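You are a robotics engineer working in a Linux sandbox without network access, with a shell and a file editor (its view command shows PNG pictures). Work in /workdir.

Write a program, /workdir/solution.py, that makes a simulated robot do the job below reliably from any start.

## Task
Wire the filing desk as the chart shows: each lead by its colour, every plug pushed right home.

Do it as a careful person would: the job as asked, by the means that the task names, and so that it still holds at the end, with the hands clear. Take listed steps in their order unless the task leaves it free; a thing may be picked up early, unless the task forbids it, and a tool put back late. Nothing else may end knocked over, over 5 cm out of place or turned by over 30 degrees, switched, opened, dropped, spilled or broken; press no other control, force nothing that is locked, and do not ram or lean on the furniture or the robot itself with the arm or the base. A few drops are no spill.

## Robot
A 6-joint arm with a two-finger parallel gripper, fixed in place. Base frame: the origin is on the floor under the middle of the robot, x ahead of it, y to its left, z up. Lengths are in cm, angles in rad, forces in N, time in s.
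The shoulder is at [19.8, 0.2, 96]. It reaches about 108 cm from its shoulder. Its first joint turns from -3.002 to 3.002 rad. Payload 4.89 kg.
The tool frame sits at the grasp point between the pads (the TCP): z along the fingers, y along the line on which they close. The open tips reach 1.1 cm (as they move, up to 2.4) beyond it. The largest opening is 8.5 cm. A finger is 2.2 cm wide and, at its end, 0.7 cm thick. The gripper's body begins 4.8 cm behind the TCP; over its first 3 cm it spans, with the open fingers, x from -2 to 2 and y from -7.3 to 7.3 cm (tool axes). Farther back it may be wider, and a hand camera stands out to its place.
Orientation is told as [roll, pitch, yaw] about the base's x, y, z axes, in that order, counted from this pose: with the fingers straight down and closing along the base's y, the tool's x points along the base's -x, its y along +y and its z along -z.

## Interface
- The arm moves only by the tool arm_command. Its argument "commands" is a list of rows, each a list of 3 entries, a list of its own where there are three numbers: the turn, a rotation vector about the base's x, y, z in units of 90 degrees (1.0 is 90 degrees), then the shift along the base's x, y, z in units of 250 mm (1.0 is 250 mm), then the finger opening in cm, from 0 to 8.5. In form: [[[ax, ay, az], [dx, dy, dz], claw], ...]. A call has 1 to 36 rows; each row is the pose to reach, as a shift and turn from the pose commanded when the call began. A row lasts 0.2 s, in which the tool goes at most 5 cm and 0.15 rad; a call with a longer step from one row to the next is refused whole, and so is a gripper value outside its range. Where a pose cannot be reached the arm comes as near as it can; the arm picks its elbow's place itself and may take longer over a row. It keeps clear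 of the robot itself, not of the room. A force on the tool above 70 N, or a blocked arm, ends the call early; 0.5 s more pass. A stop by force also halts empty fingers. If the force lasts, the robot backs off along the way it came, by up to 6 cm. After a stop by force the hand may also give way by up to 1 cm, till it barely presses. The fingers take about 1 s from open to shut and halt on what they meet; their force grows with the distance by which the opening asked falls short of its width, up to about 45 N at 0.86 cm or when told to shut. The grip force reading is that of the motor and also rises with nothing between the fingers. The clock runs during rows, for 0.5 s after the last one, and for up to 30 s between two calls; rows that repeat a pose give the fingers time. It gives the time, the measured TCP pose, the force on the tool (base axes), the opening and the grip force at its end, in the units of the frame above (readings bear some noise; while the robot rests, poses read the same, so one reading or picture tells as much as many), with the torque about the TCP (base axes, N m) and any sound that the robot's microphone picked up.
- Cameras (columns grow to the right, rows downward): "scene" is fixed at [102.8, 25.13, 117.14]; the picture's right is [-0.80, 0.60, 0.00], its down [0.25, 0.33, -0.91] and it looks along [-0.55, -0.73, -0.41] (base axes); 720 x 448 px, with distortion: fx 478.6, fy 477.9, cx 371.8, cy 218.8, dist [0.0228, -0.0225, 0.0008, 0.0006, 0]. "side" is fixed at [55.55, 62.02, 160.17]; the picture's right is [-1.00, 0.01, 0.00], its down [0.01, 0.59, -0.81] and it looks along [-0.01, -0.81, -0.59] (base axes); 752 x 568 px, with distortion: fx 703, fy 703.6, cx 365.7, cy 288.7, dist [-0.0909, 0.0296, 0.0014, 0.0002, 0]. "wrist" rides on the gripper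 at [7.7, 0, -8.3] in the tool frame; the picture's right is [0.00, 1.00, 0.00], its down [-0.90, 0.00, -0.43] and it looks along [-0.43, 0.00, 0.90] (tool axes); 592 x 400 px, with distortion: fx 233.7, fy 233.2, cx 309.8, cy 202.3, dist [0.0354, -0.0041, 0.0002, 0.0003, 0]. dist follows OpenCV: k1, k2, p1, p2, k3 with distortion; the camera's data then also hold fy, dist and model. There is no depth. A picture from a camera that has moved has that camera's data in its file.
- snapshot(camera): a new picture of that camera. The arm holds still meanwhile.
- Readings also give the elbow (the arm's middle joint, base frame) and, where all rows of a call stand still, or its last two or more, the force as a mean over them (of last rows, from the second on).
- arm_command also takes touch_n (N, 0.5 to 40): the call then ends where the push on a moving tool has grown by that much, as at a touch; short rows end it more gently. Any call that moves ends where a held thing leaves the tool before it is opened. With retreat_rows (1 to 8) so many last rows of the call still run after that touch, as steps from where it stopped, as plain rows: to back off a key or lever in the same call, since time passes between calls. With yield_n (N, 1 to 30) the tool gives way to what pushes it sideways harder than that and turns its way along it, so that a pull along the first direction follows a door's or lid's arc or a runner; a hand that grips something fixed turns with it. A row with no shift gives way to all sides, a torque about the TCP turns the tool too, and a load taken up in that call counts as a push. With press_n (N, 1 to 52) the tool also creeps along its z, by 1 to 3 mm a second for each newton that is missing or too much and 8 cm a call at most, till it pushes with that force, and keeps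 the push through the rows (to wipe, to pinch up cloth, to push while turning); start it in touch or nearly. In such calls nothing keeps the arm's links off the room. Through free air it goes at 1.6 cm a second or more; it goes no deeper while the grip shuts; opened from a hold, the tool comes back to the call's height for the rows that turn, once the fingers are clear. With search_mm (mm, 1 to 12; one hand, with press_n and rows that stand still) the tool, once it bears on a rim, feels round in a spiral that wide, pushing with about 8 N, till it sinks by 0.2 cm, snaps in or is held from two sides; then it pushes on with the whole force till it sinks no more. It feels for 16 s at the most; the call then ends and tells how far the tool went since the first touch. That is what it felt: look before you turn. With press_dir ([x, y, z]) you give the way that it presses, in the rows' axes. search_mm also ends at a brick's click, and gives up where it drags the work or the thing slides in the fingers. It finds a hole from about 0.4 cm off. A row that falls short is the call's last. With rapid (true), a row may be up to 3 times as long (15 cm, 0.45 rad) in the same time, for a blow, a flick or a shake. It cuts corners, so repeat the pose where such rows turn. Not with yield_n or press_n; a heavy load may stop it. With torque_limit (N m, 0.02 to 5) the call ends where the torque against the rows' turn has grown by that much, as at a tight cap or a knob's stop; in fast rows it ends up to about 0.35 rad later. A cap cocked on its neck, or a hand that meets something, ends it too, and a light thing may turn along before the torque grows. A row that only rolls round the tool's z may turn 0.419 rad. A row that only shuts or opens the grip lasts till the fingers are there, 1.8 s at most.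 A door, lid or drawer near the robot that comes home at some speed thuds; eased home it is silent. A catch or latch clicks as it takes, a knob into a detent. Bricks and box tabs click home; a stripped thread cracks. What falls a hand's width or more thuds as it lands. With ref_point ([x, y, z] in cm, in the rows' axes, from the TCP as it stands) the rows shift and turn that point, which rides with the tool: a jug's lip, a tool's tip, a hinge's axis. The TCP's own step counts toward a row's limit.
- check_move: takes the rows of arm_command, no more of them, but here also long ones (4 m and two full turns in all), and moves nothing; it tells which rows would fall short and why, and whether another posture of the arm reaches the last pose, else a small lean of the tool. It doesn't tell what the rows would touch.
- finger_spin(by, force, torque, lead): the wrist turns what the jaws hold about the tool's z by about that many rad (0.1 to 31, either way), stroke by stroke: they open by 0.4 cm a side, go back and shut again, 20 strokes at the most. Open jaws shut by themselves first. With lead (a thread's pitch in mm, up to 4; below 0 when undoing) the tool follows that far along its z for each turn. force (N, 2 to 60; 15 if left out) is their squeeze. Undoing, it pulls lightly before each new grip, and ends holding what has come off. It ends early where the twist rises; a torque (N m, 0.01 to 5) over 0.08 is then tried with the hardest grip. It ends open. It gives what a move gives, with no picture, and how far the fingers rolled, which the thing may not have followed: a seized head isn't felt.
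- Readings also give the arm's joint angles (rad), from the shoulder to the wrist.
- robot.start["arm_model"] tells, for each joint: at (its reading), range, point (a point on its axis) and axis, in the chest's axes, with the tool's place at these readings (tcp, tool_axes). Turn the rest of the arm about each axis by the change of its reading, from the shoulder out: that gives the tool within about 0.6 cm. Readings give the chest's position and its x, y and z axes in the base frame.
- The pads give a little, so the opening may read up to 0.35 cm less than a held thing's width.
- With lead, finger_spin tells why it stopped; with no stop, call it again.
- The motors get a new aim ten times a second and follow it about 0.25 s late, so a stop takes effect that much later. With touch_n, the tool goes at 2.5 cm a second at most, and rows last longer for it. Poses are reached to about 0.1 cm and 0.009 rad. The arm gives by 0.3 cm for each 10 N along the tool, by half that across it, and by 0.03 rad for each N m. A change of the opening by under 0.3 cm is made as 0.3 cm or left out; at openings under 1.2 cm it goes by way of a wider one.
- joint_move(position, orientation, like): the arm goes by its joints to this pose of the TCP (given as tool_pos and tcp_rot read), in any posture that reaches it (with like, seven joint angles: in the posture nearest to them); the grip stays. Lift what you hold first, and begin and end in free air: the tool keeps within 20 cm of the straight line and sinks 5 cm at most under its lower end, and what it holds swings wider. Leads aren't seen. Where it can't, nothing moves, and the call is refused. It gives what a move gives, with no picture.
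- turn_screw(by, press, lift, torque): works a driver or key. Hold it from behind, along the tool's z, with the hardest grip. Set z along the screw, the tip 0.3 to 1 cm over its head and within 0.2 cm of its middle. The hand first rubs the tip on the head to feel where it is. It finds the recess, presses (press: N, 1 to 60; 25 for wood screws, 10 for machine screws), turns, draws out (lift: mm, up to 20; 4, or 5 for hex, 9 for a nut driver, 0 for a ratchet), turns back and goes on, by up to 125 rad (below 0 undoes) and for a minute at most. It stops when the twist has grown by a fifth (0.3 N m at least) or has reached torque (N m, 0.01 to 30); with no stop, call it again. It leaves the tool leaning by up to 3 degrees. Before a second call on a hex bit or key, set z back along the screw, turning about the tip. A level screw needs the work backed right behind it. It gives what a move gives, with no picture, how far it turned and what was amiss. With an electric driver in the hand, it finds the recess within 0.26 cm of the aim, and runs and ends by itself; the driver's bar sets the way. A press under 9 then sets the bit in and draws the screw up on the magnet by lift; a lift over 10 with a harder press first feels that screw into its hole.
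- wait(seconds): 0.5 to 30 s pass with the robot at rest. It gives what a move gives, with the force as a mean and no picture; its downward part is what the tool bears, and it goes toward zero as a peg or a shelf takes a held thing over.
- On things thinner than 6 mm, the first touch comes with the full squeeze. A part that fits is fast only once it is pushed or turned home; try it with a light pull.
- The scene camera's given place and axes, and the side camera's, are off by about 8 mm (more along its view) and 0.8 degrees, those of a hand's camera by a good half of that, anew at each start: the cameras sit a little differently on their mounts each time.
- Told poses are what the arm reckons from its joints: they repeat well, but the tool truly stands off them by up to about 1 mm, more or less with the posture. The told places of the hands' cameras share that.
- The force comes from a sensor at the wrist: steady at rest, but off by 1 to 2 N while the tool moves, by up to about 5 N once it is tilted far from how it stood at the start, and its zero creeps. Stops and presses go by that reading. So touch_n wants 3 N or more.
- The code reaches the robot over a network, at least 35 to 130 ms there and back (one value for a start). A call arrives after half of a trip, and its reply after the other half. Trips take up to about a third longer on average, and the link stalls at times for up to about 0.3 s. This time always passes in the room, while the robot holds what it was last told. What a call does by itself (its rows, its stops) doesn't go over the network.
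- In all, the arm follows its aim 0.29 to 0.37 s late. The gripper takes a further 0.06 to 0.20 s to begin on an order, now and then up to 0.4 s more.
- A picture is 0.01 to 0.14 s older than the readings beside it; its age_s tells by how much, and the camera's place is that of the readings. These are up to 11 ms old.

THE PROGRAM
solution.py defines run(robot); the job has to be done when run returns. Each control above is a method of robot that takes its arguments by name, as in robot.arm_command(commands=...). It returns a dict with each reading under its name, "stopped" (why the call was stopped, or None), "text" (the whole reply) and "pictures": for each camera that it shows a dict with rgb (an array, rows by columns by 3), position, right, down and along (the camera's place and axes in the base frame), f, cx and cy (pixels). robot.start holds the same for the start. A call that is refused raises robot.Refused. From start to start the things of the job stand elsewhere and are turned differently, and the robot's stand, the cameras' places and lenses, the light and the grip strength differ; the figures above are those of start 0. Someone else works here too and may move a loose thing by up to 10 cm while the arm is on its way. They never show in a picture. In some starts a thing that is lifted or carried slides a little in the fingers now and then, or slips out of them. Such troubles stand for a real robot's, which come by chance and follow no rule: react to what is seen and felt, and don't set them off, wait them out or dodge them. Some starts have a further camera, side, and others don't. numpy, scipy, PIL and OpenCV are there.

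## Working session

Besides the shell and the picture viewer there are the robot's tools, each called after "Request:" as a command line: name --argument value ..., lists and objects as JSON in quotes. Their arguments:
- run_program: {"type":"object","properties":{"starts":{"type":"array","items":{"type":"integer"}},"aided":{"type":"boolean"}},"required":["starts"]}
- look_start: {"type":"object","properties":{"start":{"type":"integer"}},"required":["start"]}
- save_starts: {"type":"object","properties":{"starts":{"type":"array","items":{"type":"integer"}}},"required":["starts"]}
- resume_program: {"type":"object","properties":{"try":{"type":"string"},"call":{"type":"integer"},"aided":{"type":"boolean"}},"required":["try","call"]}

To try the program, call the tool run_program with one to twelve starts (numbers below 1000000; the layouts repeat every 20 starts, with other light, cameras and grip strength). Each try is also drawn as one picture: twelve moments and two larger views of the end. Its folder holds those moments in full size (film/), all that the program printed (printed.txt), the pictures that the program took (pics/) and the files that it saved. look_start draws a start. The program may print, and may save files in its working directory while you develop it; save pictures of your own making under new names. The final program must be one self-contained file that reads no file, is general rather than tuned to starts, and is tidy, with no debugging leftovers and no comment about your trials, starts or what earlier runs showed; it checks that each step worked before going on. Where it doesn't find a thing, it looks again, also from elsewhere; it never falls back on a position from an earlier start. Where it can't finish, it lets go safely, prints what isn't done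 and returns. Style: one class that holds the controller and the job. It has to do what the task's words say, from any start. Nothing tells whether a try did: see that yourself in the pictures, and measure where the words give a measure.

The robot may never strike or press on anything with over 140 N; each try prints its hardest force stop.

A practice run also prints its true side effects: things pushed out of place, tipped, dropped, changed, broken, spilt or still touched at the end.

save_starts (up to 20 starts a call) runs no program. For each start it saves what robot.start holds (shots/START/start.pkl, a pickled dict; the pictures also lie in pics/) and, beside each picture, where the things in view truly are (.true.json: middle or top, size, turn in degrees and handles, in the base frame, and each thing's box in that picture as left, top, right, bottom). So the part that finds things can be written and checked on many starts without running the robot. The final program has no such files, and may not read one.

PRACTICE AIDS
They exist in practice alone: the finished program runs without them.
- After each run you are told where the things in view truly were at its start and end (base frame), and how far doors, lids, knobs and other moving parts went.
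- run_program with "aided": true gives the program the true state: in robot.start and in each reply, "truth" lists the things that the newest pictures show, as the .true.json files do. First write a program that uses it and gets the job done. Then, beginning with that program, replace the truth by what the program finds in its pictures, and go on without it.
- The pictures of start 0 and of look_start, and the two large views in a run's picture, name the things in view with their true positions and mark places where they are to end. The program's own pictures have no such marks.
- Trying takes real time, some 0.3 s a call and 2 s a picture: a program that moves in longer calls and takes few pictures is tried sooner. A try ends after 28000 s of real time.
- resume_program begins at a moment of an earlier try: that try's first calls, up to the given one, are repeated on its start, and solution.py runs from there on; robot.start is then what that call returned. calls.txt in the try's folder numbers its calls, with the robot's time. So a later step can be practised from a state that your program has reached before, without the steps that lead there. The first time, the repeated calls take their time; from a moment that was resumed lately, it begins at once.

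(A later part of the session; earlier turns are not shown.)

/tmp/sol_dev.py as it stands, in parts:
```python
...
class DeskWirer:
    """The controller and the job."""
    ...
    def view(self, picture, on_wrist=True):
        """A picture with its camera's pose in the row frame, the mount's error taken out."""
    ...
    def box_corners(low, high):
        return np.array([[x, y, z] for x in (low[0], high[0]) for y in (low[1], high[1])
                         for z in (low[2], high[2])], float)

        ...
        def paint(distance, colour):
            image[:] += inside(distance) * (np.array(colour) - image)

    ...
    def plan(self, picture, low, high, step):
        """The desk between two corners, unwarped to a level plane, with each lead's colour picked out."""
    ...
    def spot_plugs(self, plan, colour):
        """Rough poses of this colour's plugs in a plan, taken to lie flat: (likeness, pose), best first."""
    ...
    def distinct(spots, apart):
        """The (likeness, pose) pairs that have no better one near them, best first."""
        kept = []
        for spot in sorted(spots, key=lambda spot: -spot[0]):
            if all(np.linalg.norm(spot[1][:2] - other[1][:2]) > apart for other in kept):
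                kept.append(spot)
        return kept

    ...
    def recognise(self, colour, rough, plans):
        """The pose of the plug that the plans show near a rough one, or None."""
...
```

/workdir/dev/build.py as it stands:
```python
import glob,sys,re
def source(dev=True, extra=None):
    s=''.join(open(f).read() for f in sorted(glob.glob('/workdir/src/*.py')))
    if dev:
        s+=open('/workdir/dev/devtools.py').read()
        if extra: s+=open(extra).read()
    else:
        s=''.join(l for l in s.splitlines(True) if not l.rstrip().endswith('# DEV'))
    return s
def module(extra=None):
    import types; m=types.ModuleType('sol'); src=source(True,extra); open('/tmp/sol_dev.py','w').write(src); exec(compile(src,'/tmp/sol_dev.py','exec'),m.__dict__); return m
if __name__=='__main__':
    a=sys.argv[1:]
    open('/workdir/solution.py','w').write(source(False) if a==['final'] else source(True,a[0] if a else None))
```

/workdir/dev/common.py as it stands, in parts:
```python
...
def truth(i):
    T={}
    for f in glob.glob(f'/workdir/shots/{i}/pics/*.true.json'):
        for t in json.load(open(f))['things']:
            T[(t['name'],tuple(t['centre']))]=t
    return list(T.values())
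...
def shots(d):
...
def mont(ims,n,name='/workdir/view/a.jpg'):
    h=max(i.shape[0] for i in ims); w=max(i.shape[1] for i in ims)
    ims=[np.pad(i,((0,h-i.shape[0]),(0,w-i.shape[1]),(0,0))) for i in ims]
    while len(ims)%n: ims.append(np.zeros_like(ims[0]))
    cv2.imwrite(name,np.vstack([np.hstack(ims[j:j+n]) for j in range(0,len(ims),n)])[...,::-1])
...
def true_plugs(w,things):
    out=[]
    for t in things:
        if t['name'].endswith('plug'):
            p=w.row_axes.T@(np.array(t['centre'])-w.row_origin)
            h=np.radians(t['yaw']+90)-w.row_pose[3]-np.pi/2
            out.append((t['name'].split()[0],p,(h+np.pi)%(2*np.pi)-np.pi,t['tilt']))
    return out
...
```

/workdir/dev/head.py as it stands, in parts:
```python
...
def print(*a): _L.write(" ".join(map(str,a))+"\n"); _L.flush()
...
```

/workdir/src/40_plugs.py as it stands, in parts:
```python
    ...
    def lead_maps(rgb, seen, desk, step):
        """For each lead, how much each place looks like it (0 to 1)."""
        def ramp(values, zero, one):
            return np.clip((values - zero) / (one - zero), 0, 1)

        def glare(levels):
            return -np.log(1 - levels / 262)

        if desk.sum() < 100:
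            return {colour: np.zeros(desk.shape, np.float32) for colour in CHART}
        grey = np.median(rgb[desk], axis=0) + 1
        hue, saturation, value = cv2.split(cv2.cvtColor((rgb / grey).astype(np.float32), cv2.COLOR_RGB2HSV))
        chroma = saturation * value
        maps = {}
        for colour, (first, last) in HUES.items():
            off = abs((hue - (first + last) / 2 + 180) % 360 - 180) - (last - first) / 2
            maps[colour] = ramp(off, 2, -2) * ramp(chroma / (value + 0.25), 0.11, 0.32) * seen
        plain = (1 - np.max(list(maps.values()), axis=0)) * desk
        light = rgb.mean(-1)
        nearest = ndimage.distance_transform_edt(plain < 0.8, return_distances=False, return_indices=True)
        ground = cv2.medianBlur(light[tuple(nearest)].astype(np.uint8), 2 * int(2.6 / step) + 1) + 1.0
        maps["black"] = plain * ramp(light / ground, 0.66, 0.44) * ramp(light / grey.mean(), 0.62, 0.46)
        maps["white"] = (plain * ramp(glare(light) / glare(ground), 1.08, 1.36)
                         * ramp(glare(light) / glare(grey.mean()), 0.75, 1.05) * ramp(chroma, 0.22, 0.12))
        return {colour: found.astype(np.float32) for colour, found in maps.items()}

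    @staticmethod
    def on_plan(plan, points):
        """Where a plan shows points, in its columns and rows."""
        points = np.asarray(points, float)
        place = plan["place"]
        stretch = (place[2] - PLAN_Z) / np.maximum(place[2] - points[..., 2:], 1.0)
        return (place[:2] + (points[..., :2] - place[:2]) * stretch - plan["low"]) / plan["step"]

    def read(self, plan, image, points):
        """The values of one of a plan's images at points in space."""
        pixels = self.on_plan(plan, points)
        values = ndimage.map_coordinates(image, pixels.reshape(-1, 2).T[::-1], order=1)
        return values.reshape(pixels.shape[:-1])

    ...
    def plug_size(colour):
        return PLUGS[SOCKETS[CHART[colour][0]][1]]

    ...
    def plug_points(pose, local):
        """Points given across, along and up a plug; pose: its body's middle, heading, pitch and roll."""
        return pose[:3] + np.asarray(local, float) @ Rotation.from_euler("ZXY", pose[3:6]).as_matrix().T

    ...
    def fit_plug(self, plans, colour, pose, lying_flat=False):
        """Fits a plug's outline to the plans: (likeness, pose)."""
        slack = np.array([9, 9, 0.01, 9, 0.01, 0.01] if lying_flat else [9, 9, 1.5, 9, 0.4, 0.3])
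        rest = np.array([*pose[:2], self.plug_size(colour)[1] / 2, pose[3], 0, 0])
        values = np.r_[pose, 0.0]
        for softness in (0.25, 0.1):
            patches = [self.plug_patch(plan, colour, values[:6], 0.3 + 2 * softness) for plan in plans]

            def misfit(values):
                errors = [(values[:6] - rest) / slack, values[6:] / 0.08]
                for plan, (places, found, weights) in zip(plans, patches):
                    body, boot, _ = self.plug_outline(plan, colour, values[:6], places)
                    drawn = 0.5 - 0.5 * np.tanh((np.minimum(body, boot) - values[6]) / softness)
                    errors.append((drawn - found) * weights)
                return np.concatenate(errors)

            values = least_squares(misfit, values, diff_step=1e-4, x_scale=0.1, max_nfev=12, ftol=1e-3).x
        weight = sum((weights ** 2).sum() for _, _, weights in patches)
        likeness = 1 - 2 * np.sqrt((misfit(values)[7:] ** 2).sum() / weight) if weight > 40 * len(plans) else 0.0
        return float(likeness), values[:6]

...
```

View /workdir/view/a.jpg

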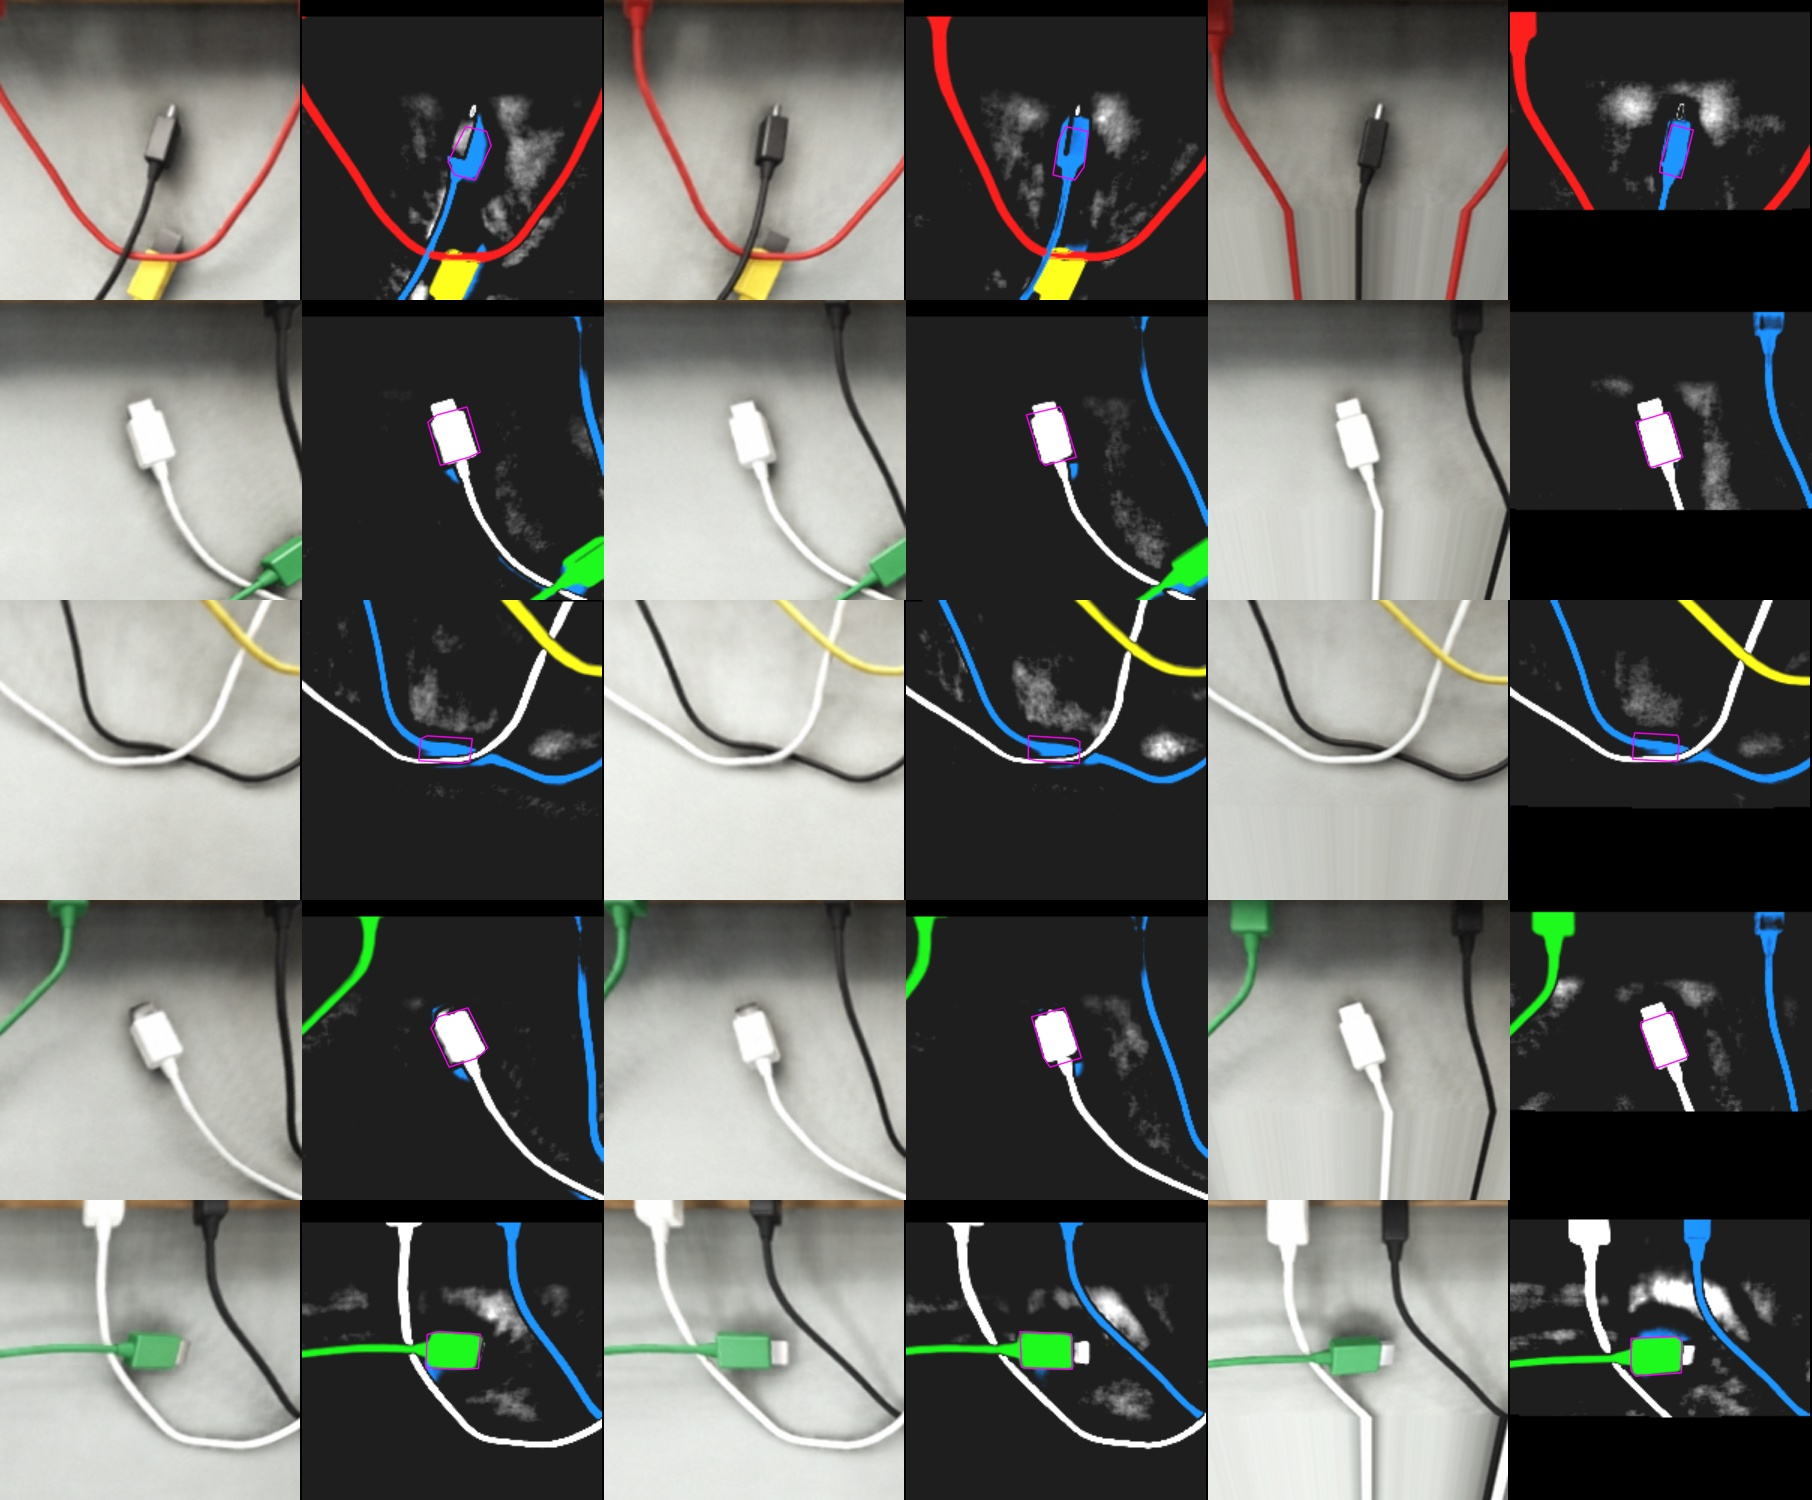

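```bash
cd /workdir; python3 - <<'E'
import re,numpy as np
for r in '0124':
    E=[];
    for l in open(f'runs/014_start{r}/log.txt'):
        m=re.search(r'mv (\d+) \[(.*?)\] err \[(.*?)\] \[(.*?)\] F \[(.*?)\] w (\S+) (\S+)(.*)',l)
        if m:
            f=lambda s:np.array(s.split(),float)
            if len(m.group(8).strip())<2: E.append(np.r_[np.linalg.norm(f(m.group(3))),np.linalg.norm(f(m.group(4))),np.linalg.norm(f(m.group(5)))])
    E=np.array(E); ok=E[:,2]<4
    print(r,len(E),np.percentile(E[ok,0],[10,50,75,90,99]).round(2),np.percentile(E[ok,1],[10,50,75,90,99]).round(3),np.percentile(E[:,2],[50,90,99]).round(1))
E
sed -n 22,75p runs/014_start4/log.txt | cut -c1-170
```

```text
0 634 [0.03 0.07 0.1  0.13 0.17] [0.001 0.005 0.006 0.008 0.013] [1.2 1.9 8.4]
1 343 [0.03 0.07 0.09 0.1  1.19] [0.002 0.005 0.006 0.008 0.029] [ 1.  17.8 52.9]
2 407 [0.04 0.09 1.99 2.09 2.33] [0.002 0.005 0.007 0.009 0.012] [0.7 1.3 7.9]
4 552 [0.03 0.07 0.1  0.15 0.35] [0.002 0.005 0.009 0.014 0.017] [ 0.8  1.4 11.6]
  38.8 c42    mv 4 [46.04  1.5  13.5 ] err [ 0.   -0.01  0.04] [-0.    -0.001 -0.001] F [-0.5  0.4  0.1] w 8.53 0.0   
  38.8 c43 close red 0.75 [46.03 -7.37  0.6  -0.11  0.02  0.04] [np.float64(1.0), np.float64(1.0), np.float64(1.0)]
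  41.3 c44    mv 4 [46.21 -7.18  8.  ] err [0.02 0.01 0.01] [ 0.002 -0.002 -0.001] F [0.4 0.8 0.6] w 2.18 0.1   
  44.2 c45    mv 11 [46.21 -7.18  2.72] err [-0.06  0.03 -0.02] [ 0.002 -0.002 -0.001] F [0.3 1.  0.1] w 2.18 0.1   {'touch_n': 5}
  45.5 c46    mv 1 [46.21 -7.18  2.72] err [ 0.06  0.07 -0.02] [ 0.002 -0.    -0.001] F [0.4 0.8 0.2] w 1.19 48.5   
  45.5 c46 gripped red 1.19 [ 0.27 -0.5   0.2   0.3   0.6 ] [0.4 0.8 0.2]
  47.2 c47    mv 5 [46.11 -8.6   7.6 ] err [ 0.   -0.04  0.02] [ 0.002 -0.002 -0.001] F [0.3 0.3 0. ] w 1.19 47.6   
  50.0 c48    mv 10 [62.3  -7.71  7.6 ] err [ 0.02 -0.01 -0.01] [ 0.002 -0.    -0.005] F [-0.1 -0.   0.2] w 1.19 48.2   
  51.3 c49    mv 3 [62.3  -5.71 12.1 ] err [-0.01  0.04  0.03] [ 0.002 -0.    -0.003] F [ 0.1  0.1 -0.1] w 1.19 47.8   
  51.3 c50 lay down red 63.3 -8.0 2.6
  53.1 c51    mv 5 [63.3  -7.71  4.2 ] err [ 0.03  0.05 -0.01] [ 0.002 -0.    -0.003] F [ 0.1  0.1 -0.5] w 1.19 48.0   
  54.8 c52    mv 5 [63.3  -7.71  2.7 ] err [0.03 0.04 0.1 ] [ 0.004 -0.    -0.003] F [-0.2  0.1  3. ] w 1.19 47.8   {'touch_n': 4}
  56.1 c53    mv 1 [63.3  -7.71  2.7 ] err [0.01 0.05 0.01] [ 0.004 -0.    -0.003] F [0.1 0.6 1. ] w 2.35 0.0   
  57.4 c54    mv 3 [63.3  -7.71 13.5 ] err [-0.01  0.05 -0.02] [ 0.004 -0.    -0.003] F [0.1 0.3 0.3] w 2.35 0.1   
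  58.7 c55    mv 3 [56.3 -5.3 13.5] err [-0.02 -0.01  0.03] [-0.002 -0.003 -0.003] F [0.4 0.4 0.3] w 2.35 0.1   
  60.5 c57    mv 5 [70.3 -5.3 13.5] err [0.02 0.03 0.  ] [ 0.001 -0.    -0.003] F [-0.4  0.1  0.1] w 2.35 0.1   
  62.1 c59    mv 4 [63.3  1.5 13.5] err [-0.04  0.02 -0.01] [-0.001 -0.002 -0.003] F [0.3 0.  0.1] w 2.35 0.1   
  62.1 c60 close red 0.77 [63.18 -7.78  0.66 -0.3  -0.07 -0.  ] [np.float64(1.0), np.float64(1.0), np.float64(1.0)]
  64.2 c61    mv 5 [63.06 -8.68  8.  ] err [0.05 0.03 0.03] [-0.002 -0.004 -0.   ] F [-0.4  1.1  0.2] w 2.07 0.1   
  67.1 c62    mv 11 [63.06 -8.68  2.72] err [0.02 0.04 0.02] [-0.002 -0.004 -0.   ] F [-0.   0.1  0.2] w 2.07 0.1   {'touch_n': 5}
  68.6 c63    mv 1 [63.06 -8.68  2.72] err [0.01 0.03 0.02] [-0.002 -0.004 -0.   ] F [-0.   0.4  0.2] w 1.19 47.9   
  68.6 c63 gripped red 1.19 [0.15 0.6  0.2  0.3  0.6 ] [-0.   0.4  0.2]
  70.3 c64    mv 5 [ 62.63 -10.08   7.64] err [-0.02  0.01 -0.03] [-0.004 -0.003 -0.   ] F [ 0.3  0.7 -0.5] w 1.19 47.4   
  72.6 c65    mv 8 [62.3  -3.95  7.64] err [-0.04 -0.05 -0.05] [ 0.001  0.002 -0.001] F [ 0.1  0.4 -0.5] w 1.19 47.8   
  73.9 c66    mv 3 [62.3  -3.35  5.94] err [ 0.02 -0.03  0.02] [ 0.002 -0.    -0.001] F [ 0.2 -0.1 -0.1] w 1.19 48.0   
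  75.9 c68    mv 6 [62.3  -2.5   5.94] err [-0.02 -0.14  0.04] [-0.003  0.004  0.002] F [-1.6 -5.2  1.5] w 1.19 47.6   
  78.2 c69    mv 8 [62.3  -1.4   5.94] err [-0.05 -0.72  0.02] [-0.012  0.003 -0.003] F [ -2.1 -22.5   4.4] w 1.19 47.9 snap  {'touch_n': np.float64(20.837011347451934)}
  78.2 c69 push red power unit C 0 0 [-0.03  0.3   0.04] [-1.6 -5.2  1.5] [-0.06  0.    0.01] [ -2.1 -22.5   4.4] snap
  79.2 c70    mv 1 [62.25 -2.07  5.96] err [-0.01 -0.07 -0.03] [-0.001  0.    -0.003] F [ 1.5 -2.8  1. ] w 1.19 47.1   
  80.5 c71    mv 1 [62.25 -2.07  5.96] err [-0.04  0.04 -0.01] [-0.001  0.    -0.003] F [ 0.6 -0.6 -0. ] w 2.35 0.0   
  81.6 c72    mv 2 [62.25 -2.07 13.5 ] err [ 0.01 -0.03  0.02] [-0.    -0.    -0.003] F [ 0.4  0.2 -0.1] w 2.35 0.2   
  81.6 c72 PLUG red power unit C True
  83.7 c73    mv 7 [42.3 -9.3 21. ] err [ 0.01 -0.01 -0.04] [-0.    -0.002 -0.004] F [0.3 0.4 0.4] w 2.35 0.0   
  83.7 c74 survey {'red': [(np.float64(0.89), [44.3, -8.8, 0.9])]}
  85.5 c75    mv 4 [37.35 -6.14 13.5 ] err [0.02 0.   0.03] [-0.    -0.002 -0.004] F [-0.1  0.4  0.3] w 2.35 0.1   
  87.5 c77    mv 5 [51.35 -6.14 13.5 ] err [ 0.04 -0.01  0.01] [-0.    -0.002 -0.004] F [-0.1  0.1  0.3] w 2.35 0.0   
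  89.1 c79    mv 4 [44.35  0.86 13.5 ] err [-0.01  0.    0.03] [-0.002 -0.002 -0.004] F [-0.1  0.1  0.2] w 2.35 0.1   
  89.1 c80 close red 0.77 [44.34 -8.85  0.67  0.89  0.05  0.01] [np.float64(1.0), np.float64(1.0), np.float64(1.0)]
  91.9 c81    mv 9 [45.03 -9.41  8.  ] err [-0.01 -0.    0.  ] [-0.001  0.002  0.   ] F [-0.   0.3  0. ] w 2.35 0.0   
  94.8 c82    mv 11 [45.03 -9.41  2.72] err [ 0.01  0.02 -0.01] [ 0.001  0.001 -0.001] F [0.2 0.4 0. ] w 2.35 0.1   {'touch_n': 5}
  96.1 c83    mv 1 [45.03 -9.41  2.72] err [ 0.02  0.01 -0.01] [ 0.001  0.001 -0.001] F [0.2 0.2 0.1] w 1.19 47.6   
  96.1 c83 gripped red 1.19 [0.  0.6 0.2 0.6 0.6] [0.2 0.2 0.1]
  97.8 c84    mv 5 [ 46.21 -10.35   7.61] err [-0.    0.    0.01] [-0.001  0.002 -0.001] F [ 0.1  0.5 -0.6] w 1.19 47.8   
 101.0 c85    mv 12 [47.5  -4.    7.61] err [-0.01 -0.04 -0.03] [ 0.    -0.     0.002] F [-0.4  0.5  0.3] w 1.19 47.8   
 102.3 c86    mv 3 [47.5  -3.4   5.91] err [0.01 0.   0.  ] [ 0.    -0.     0.002] F [0.1 0.7 0.4] w 1.19 47.5   
 104.2 c88    mv 6 [47.5  -2.55  5.91] err [-0.   -0.24 -0.01] [-0.007  0.002  0.004] F [-1.3 -7.6  2. ] w 1.19 47.5   
 106.6 c89    mv 8 [47.5  -1.45  5.91] err [-0.02 -0.7   0.02] [-0.017  0.002  0.   ] F [ -0.6 -24.1   4.3] w 1.19 47.9 snap  {'touch_n': np.float64(18.362379571158836)}
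 106.6 c89 push red slip printer POWER 0 0 [-0.01  0.2  -0.02] [-1.3 -7.6  2. ] [-0.03  0.02  0.01] [ -0.6 -24.1   4.3] snap
 107.5 c90    mv 1 [47.48 -2.09  5.93] err [ 0.01 -0.09 -0.03] [-0.005  0.002  0.004] F [-1.  -4.1  0.3] w 1.19 47.7   
 109.2 c91    mv 1 [47.48 -2.09  5.93] err [ 0.01 -0.09 -0.03] [-0.005  0.002  0.004] F [ 0.3 -0.3  0.6] w 2.35 0.0   
 110.3 c92    mv 2 [47.48 -2.09 13.5 ] err [-0.    0.03 -0.02] [ 0.001 -0.    -0.004] F [ 0.2  0.1 -0.2] w 2.35 0.0   
 110.3 c92 PLUG red slip printer POWER True
 112.6 c93    mv 8 [76.  -9.3 21. ] err [0.06 0.   0.03] [ 0.002  0.002 -0.004] F [-0.1  0.6 -0.2] w 2.35 0.1   
 115.1 c95    mv 6 [57.  -9.3 21. ] err [-0.01  0.    0.02] [ 0.002 -0.    -0.003] F [0.4 0.1 0.1] w 2.35 0.1   
```

```bash
cd /workdir; cat > dev/v8.py <<'E'
import sys; sys.path.insert(0,'dev')
import build; from common import *
M=build.module(); w=M.DeskWirer(); w.verbose=False; w.seated=set()
ims=[]
want=sys.argv[1]
for i in range(20):
    S=shots(SURVEY[i]); top=[r for r in S if r['tag']=='top']; vw(w,S[-1])
    for c,p,h,t in true_plugs(w,truth(i)):
        if c!=want: continue
        rs=sorted(top,key=lambda r:abs(w.view(r)['place'][0]-p[0]))[:2]
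        for r in rs:
            pl=w.plan(r,p[:2]-3.6,p[:2]+3.6,0.06)
            ims.append(np.clip(pl['rgb'],0,255).astype(np.uint8)[::-1])
mont(ims,12)
E
python3 dev/v8.py black; cp view/a.jpg view/b.jpg;  python3 dev/v8.py white; python3 -c "
import cv2,numpy as np
cv2.imwrite('view/a.jpg',np.vstack([cv2.imread('view/b.jpg'),cv2.imread('view/a.jpg')]))"
```

```text
Traceback (most recent call last):
  File "/workdir/dev/v8.py", line 14, in <module>
    mont(ims,12)
    ~~~~^^^^^^^^
  File "/workdir/dev/common.py", line 32, in mont
    h=max(i.shape[0] for i in ims); w=max(i.shape[1] for i in ims)
ValueError: max() iterable argument is empty
Traceback (most recent call last):
  File "<string>", line 3, in <module>
    cv2.imwrite('view/a.jpg',np.vstack([cv2.imread('view/b.jpg'),cv2.imread('view/a.jpg')]))
                             ~~~~~~~~~^^^^^^^^^^^^^^^^^^^^^^^^^^^^^^^^^^^^^^^^^^^^^^^^^^^^^
ValueError: all the input array dimensions except for the concatenation axis must match exactly, but along dimension 1, the array at index 0 has size 1812 and the array at index 1 has size 1452
```

View /workdir/view/a.jpg

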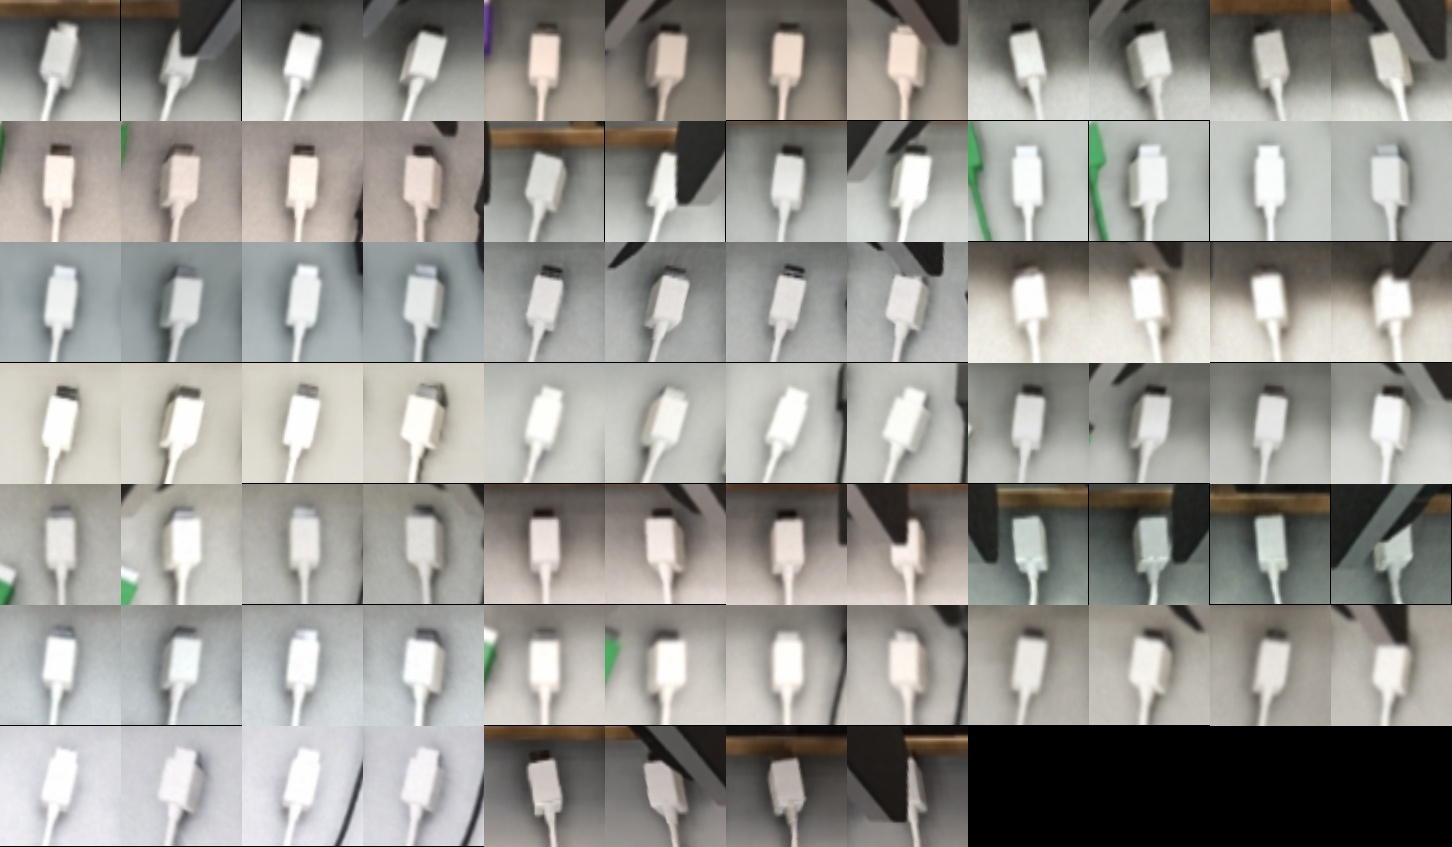

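```bash
cd /workdir; python3 - <<'E'
import sys; sys.path.insert(0,'dev')
from common import *
from collections import Counter
print(Counter(t['name'] for i in range(20) for t in truth(i)))
for t in truth(3):
    if 'black' in t['name'] or 'red' in t['name']: print(t)
E
```

```text
Counter({'green plug': 40, 'purple plug': 40, 'white plug': 40, 'yellow plug': 40, 'red plug': 40, 'green lead': 20, 'purple lead': 20, 'white lead': 20, 'yellow lead': 20, 'red lead': 20, 'black lead': 20})
{'name': 'red lead', 'centre': [37.5, 43.0, 72.8], 'corners': [[44.1, 45.9, 73.1], [40.5, 49.6, 73.1], [32.6, 41.4, 72.7], [35.4, 38.2, 72.7]], 'top_z': 73.1, 'box': [361, 234, 410, 258]}
{'name': 'red plug', 'centre': [42.0, 51.1, 73.1], 'size': [1.2, 1.2, 4.4], 'yaw': -45.0, 'tilt': 90, 'foot_top_z': [72.5, 73.7], 'box': [406, 231, 422, 237]}
{'name': 'red plug', 'centre': [45.6, 47.4, 73.1], 'size': [1.2, 1.2, 4.4], 'yaw': -45.0, 'tilt': 90, 'foot_top_z': [72.5, 73.7], 'box': [410, 246, 427, 253]}
{'name': 'black lead', 'centre': [24.0, 49.0, 72.8], 'corners': [[33.0, 48.5, 73.1], [28.4, 56.8, 73.1], [18.3, 50.7, 72.7], [21.5, 43.3, 72.7]], 'top_z': 73.1, 'box': [334, 197, 383, 226]}
```

```bash
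cd /workdir; cat > dev/v8.py <<'E'
import sys; sys.path.insert(0,'dev')
import build; from common import *
M=build.module(); w=M.DeskWirer(); w.verbose=False; w.seated=set()
ims=[]
for i in range(20):
    S=shots(SURVEY[i]); top=[r for r in S if r['tag']=='top']; vw(w,S[-1])
    sp=[]
    for r in top[1:4]:
        x=w.view(r)['place'][0]
        sp+=w.spot_plugs(w.plan(r,(x-15,-24),(x+15,1),0.1),'black')
    for s,p in w.distinct(sp,1.5)[:2]:
        rs=sorted(top,key=lambda r:abs(w.view(r)['place'][0]-p[0]))[:2]
        for r in rs:
            pl=w.plan(r,p[:2]-3.6,p[:2]+3.6,0.06)
            ims.append(np.clip(pl['rgb'],0,255).astype(np.uint8)[::-1])
mont(ims,12)
E
python3 dev/v8.py
```

```text
(no output)
```

View /workdir/view/a.jpg

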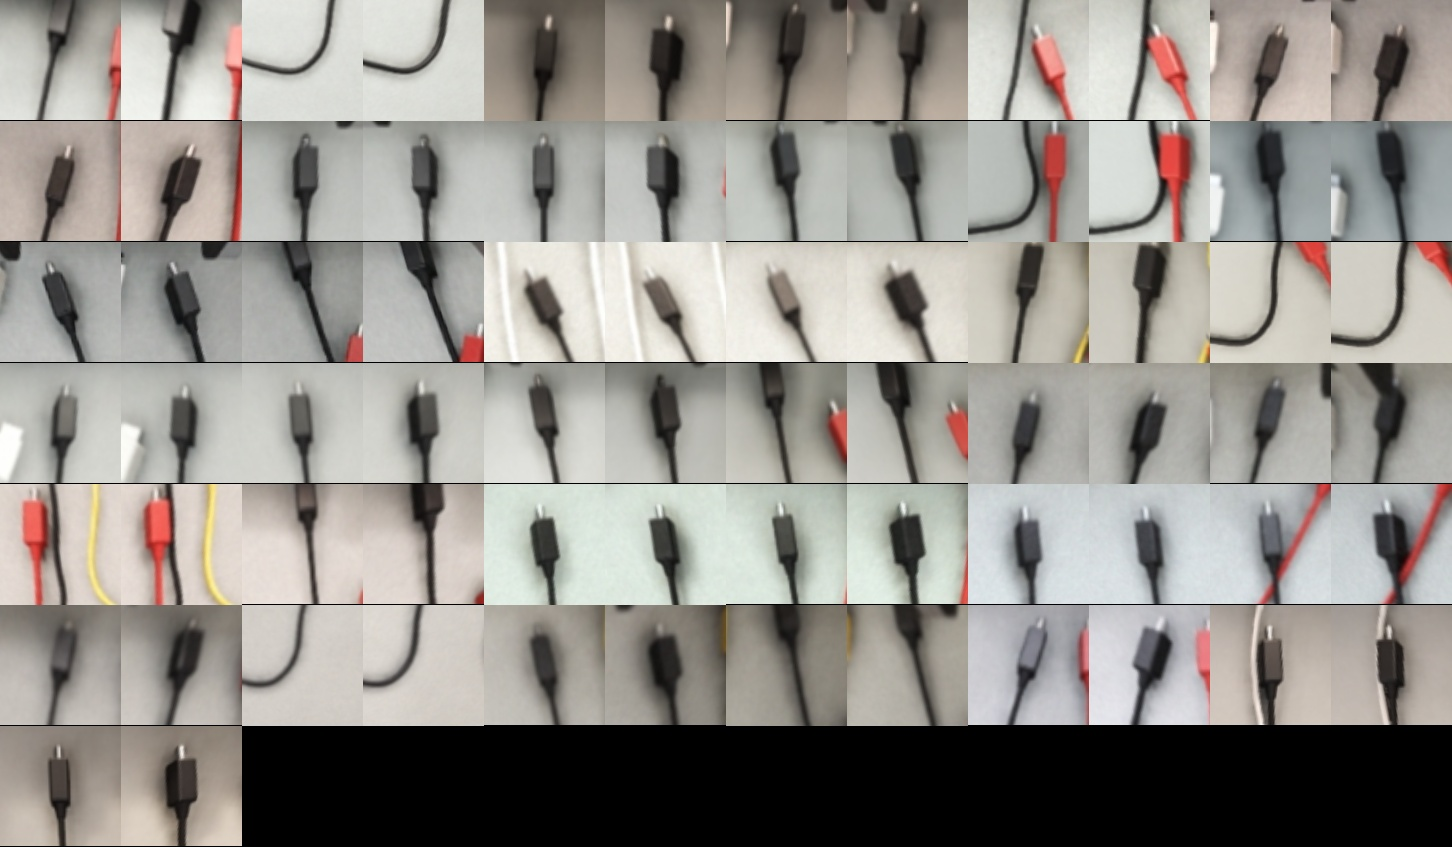

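```bash
cd /workdir; cp -r src src_v1; python3 - <<'E'
import re
p='src/40_plugs.py'; s=open(p).read()
a=s.index('        plain = (1 - np.max'); b=s.index('        return {colour: found.astype')
s=s[:a]+'''        plain = (1 - np.max(list(maps.values()), axis=0)) * desk
        light = rgb.mean(-1) + 1
        span = 2 * int(1.3 / step) + 1
        disc = cv2.getStructuringElement(cv2.MORPH_ELLIPSE, (span, span))

        def without(mask):
            nearest = ndimage.distance_transform_edt(mask, return_distances=False, return_indices=True)
            return light[tuple(nearest)]

        bare = without(ndimage.binary_dilation(plain < 0.8, iterations=int(0.2 / step)))
        ground = cv2.medianBlur(bare.astype(np.uint8), 2 * span - 1) + 1.0
        crisp = (light / cv2.GaussianBlur(light, (0, 0), 0.3 / step)) ** KK
        maps["black"] = plain * ramp(crisp * light / ground, B0, B1) * ramp(light / grey.mean(), 0.8, 0.6)
        bare = without(ndimage.binary_dilation((plain < 0.8) | (maps["black"] > 0.3), iterations=int(0.2 / step)))
        ground = np.maximum(ground, cv2.morphologyEx(cv2.GaussianBlur(bare, (0, 0), 0.2 / step), cv2.MORPH_OPEN, disc))
        maps["white"] = (plain * ramp(glare(light) / glare(ground), W0, W1)
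                         * ramp(glare(light) / glare(grey.mean()), 0.75, 1.05) * ramp(chroma, 0.22, 0.12))
'''+s[b:]
s=s.replace('least_squares(misfit, values, diff_step=1e-4, x_scale=0.1, max_nfev=12, ftol=1e-3).x','least_squares(lambda raised: misfit(raised - 100), values + 100, diff_step=1e-4, x_scale=0.1,\n                                   max_nfev=12, ftol=1e-3, xtol=None).x - 100')
open(p,'w').write(s)
E
cat > dev/v9.py <<'E'
import sys; sys.path.insert(0,'dev')
import build; from common import *
M=build.module(); w=M.DeskWirer(); w.verbose=False; w.seated=set()
M.KK,M.B0,M.B1,M.W0,M.W1=map(float,sys.argv[1:6])
ims=[]
for run,calls in (('0',(108,718,835)),('1',(152,233)),('2',(91,173,524)),('4',(108,154,220))):
  S=shots('/workdir/runs/014_start'+run)
  for a in calls:
    rs=[r for r in S if r['call']<=int(a) and r['tag'][:1]==('close',)][-3:]
    _,colour,rough=rs[0]['tag'][:3]; vw(w,rs[0])
    plans=[w.plan(r,rough[:2]-8,rough[:2]+8,0.08) for r in rs]
    pose=w.recognise(colour,rough,plans); print(run,a,colour,None if pose is None else (pose.round(2),round(w.fit_plug(plans,colour,pose)[0],2)))
    for k,pl in enumerate(plans):
        im=np.clip(pl['rgb'],0,255).astype(np.uint8); pm=paint(pl)
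        if pose is not None:
            W,H,L,_=w.plug_size(colour)
            c=w.on_plan(pl,w.plug_points(pose,w.box_corners((-W/2,-L/2,-H/2),(W/2,L/2,H/2))))
            cv2.polylines(pm,[cv2.convexHull((c*8).astype(np.int32))],True,(255,0,255),1,cv2.LINE_AA,3)
        ims+=[im[::-1][25:175,25:175],pm[::-1][25:175,25:175]]
mont(ims,12)
E
python3 dev/v9.py 1.5 0.62 0.36 1.08 1.32
```

```text
0 108 black (array([54.75, -8.09,  0.32, -0.29, -0.4 ,  0.  ]), 0.37)
0 718 black None
0 835 white (array([25.85, -7.5 ,  1.01,  0.35, -0.22,  0.15]), 0.65)
1 152 black (array([36.92, -6.63,  0.66,  0.52,  0.1 ,  0.02]), 0.56)
1 233 white (array([21.73, -4.64, -0.21,  0.02, -0.07,  0.48]), 0.7)
2 91 black (array([39.61, -4.27,  0.51, -0.15, -0.01,  0.02]), 0.71)
2 173 white (array([16.84, -4.25,  0.69,  0.22,  0.  ,  0.06]), 0.64)
2 524 white (array([23.14, -3.77,  0.79,  0.93, -0.01, -0.23]), 0.54)
4 108 black (array([36.23, -6.48,  0.5 ,  0.01, -0.02,  0.  ]), 0.73)
4 154 white (array([15.51, -3.85,  0.7 , -0.14,  0.01, -0.12]), 0.65)
4 220 green (array([28.65, -7.89,  1.32, -1.55, -0.29,  0.13]), 0.81)
```

View /workdir/view/a.jpg

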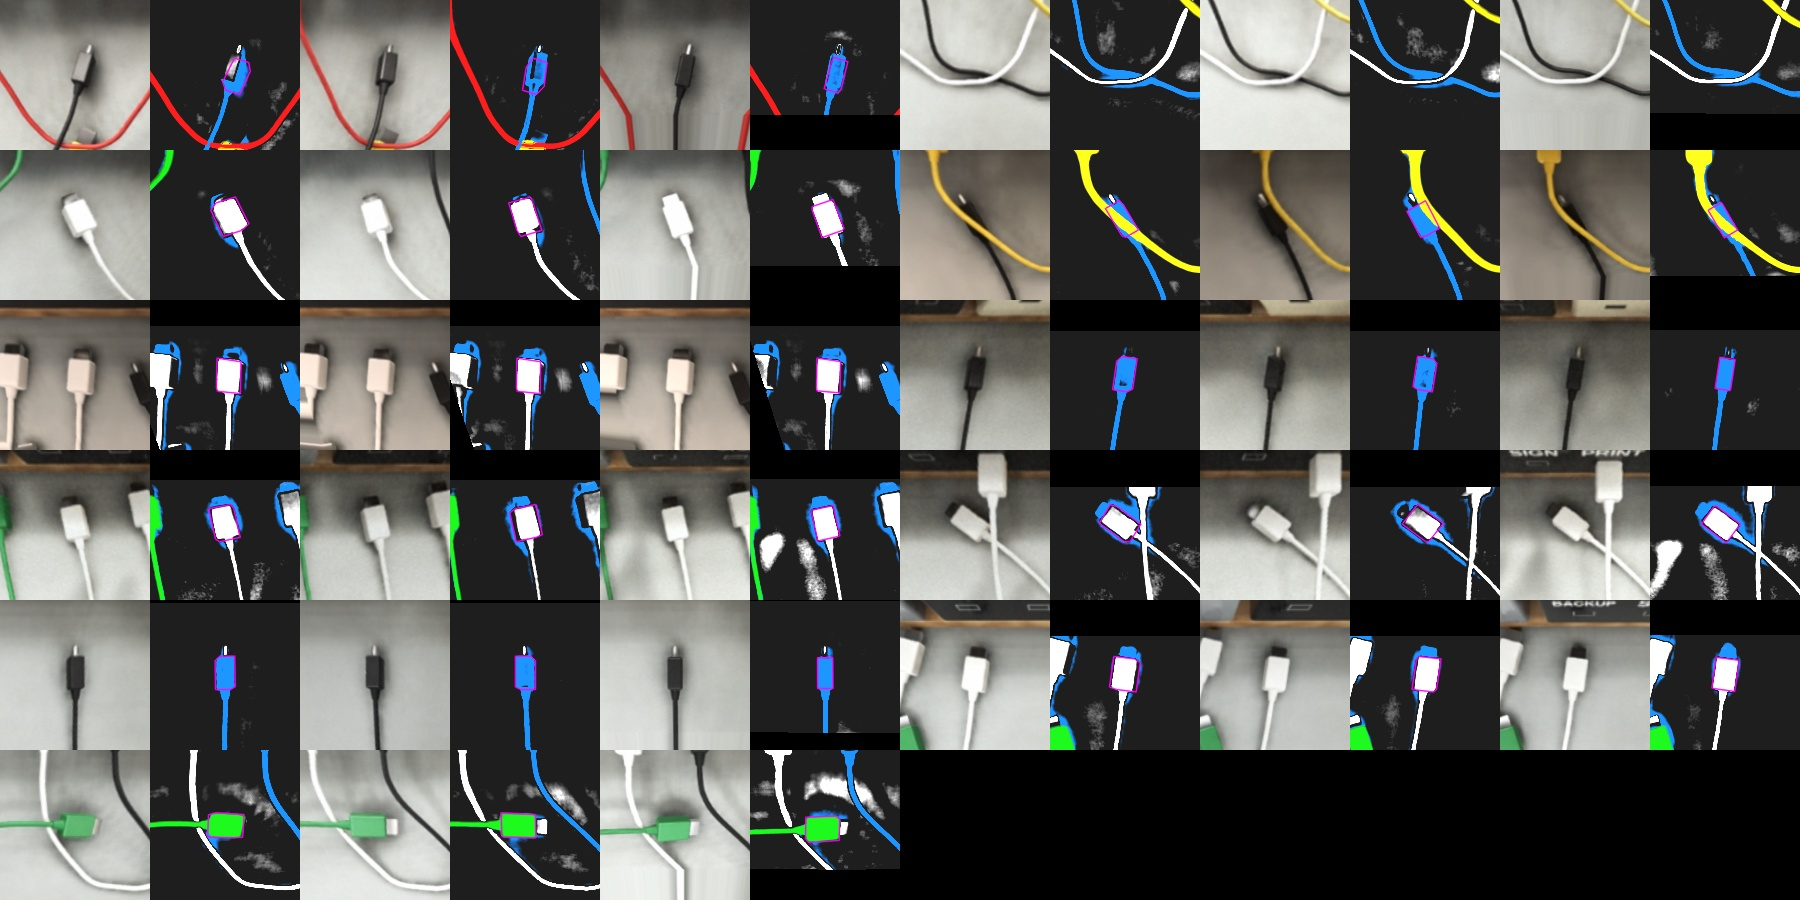

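```bash
cd /workdir; python3 - <<'E'
p='src/40_plugs.py'; s=open(p).read()
a=s.index('        plain = (1 - np.max'); b=s.index('        return {colour: found.astype')
s=s[:a]+'''        plain = (1 - np.max(list(maps.values()), axis=0)) * desk
        light = rgb.mean(-1) + 1

        def without(mask):
            mask = ndimage.binary_dilation(mask, iterations=round(0.2 / step))
            return light[tuple(ndimage.distance_transform_edt(mask, return_distances=False, return_indices=True))]

        def crispness(image):
            return image / cv2.GaussianBlur(image, (0, 0), 0.3 / step)

        ground = cv2.medianBlur(without(plain < 0.8).astype(np.uint8), 2 * int(2.6 / step) + 1) + 1.0
        bright = (plain * ramp(glare(light) / glare(ground), W0, W1)
                  * ramp(glare(light) / glare(grey.mean()), 0.7, 1.0) * ramp(chroma, 0.22, 0.12))
        edges = cv2.GaussianBlur(crispness(glare(without((plain < 0.8) | (light < 0.5 * ground)))), (0, 0), 0.1 / step)
        sharp = ndimage.binary_dilation((edges > E0) & (bright > 0.5), iterations=round(1.0 / step), mask=bright > 0.5)
        maps["white"] = bright * ndimage.binary_dilation(sharp, iterations=2)
        dark = crispness(without((plain < 0.8) | (maps["white"] > 0.2))) ** KK * light / ground
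        maps["black"] = plain * ramp(dark, B0, B1) * ramp(light / grey.mean(), 0.8, 0.6)
'''+s[b:]
open(p,'w').write(s)
E
sed -i 's/M.KK,M.B0,M.B1,M.W0,M.W1=map(float,sys.argv\[1:6\])/M.KK,M.B0,M.B1,M.W0,M.W1,M.E0=map(float,sys.argv[1:7])/' dev/v9.py; python3 dev/v9.py 1.0 0.62 0.38 1.08 1.36 1.09
```

```text
0 108 black (array([54.75, -8.11,  0.32, -0.29, -0.4 ,  0.01]), 0.39)
0 718 black (array([ 36.05, -14.69,   0.05,   1.49,   0.08,  -0.13]), 0.38)
0 835 white (array([25.85, -7.49,  1.02,  0.35, -0.21,  0.14]), 0.65)
1 152 black (array([36.94, -6.65,  0.6 ,  0.51,  0.06,  0.04]), 0.59)
1 233 white (array([21.44, -4.5 , -0.77,  0.03, -0.1 ,  0.49]), 0.69)
2 91 black (array([39.6 , -4.28,  0.51, -0.15, -0.01,  0.02]), 0.73)
2 173 white (array([16.84, -4.23,  0.69,  0.22,  0.01,  0.06]), 0.65)
2 524 white (array([23.13, -3.76,  0.78,  0.93, -0.01, -0.21]), 0.56)
4 108 black (array([36.24, -6.48,  0.49,  0.01, -0.02, -0.  ]), 0.73)
4 154 white (array([15.51, -3.84,  0.7 , -0.14,  0.01, -0.11]), 0.65)
4 220 green (array([28.65, -7.89,  1.32, -1.55, -0.29,  0.13]), 0.81)
```

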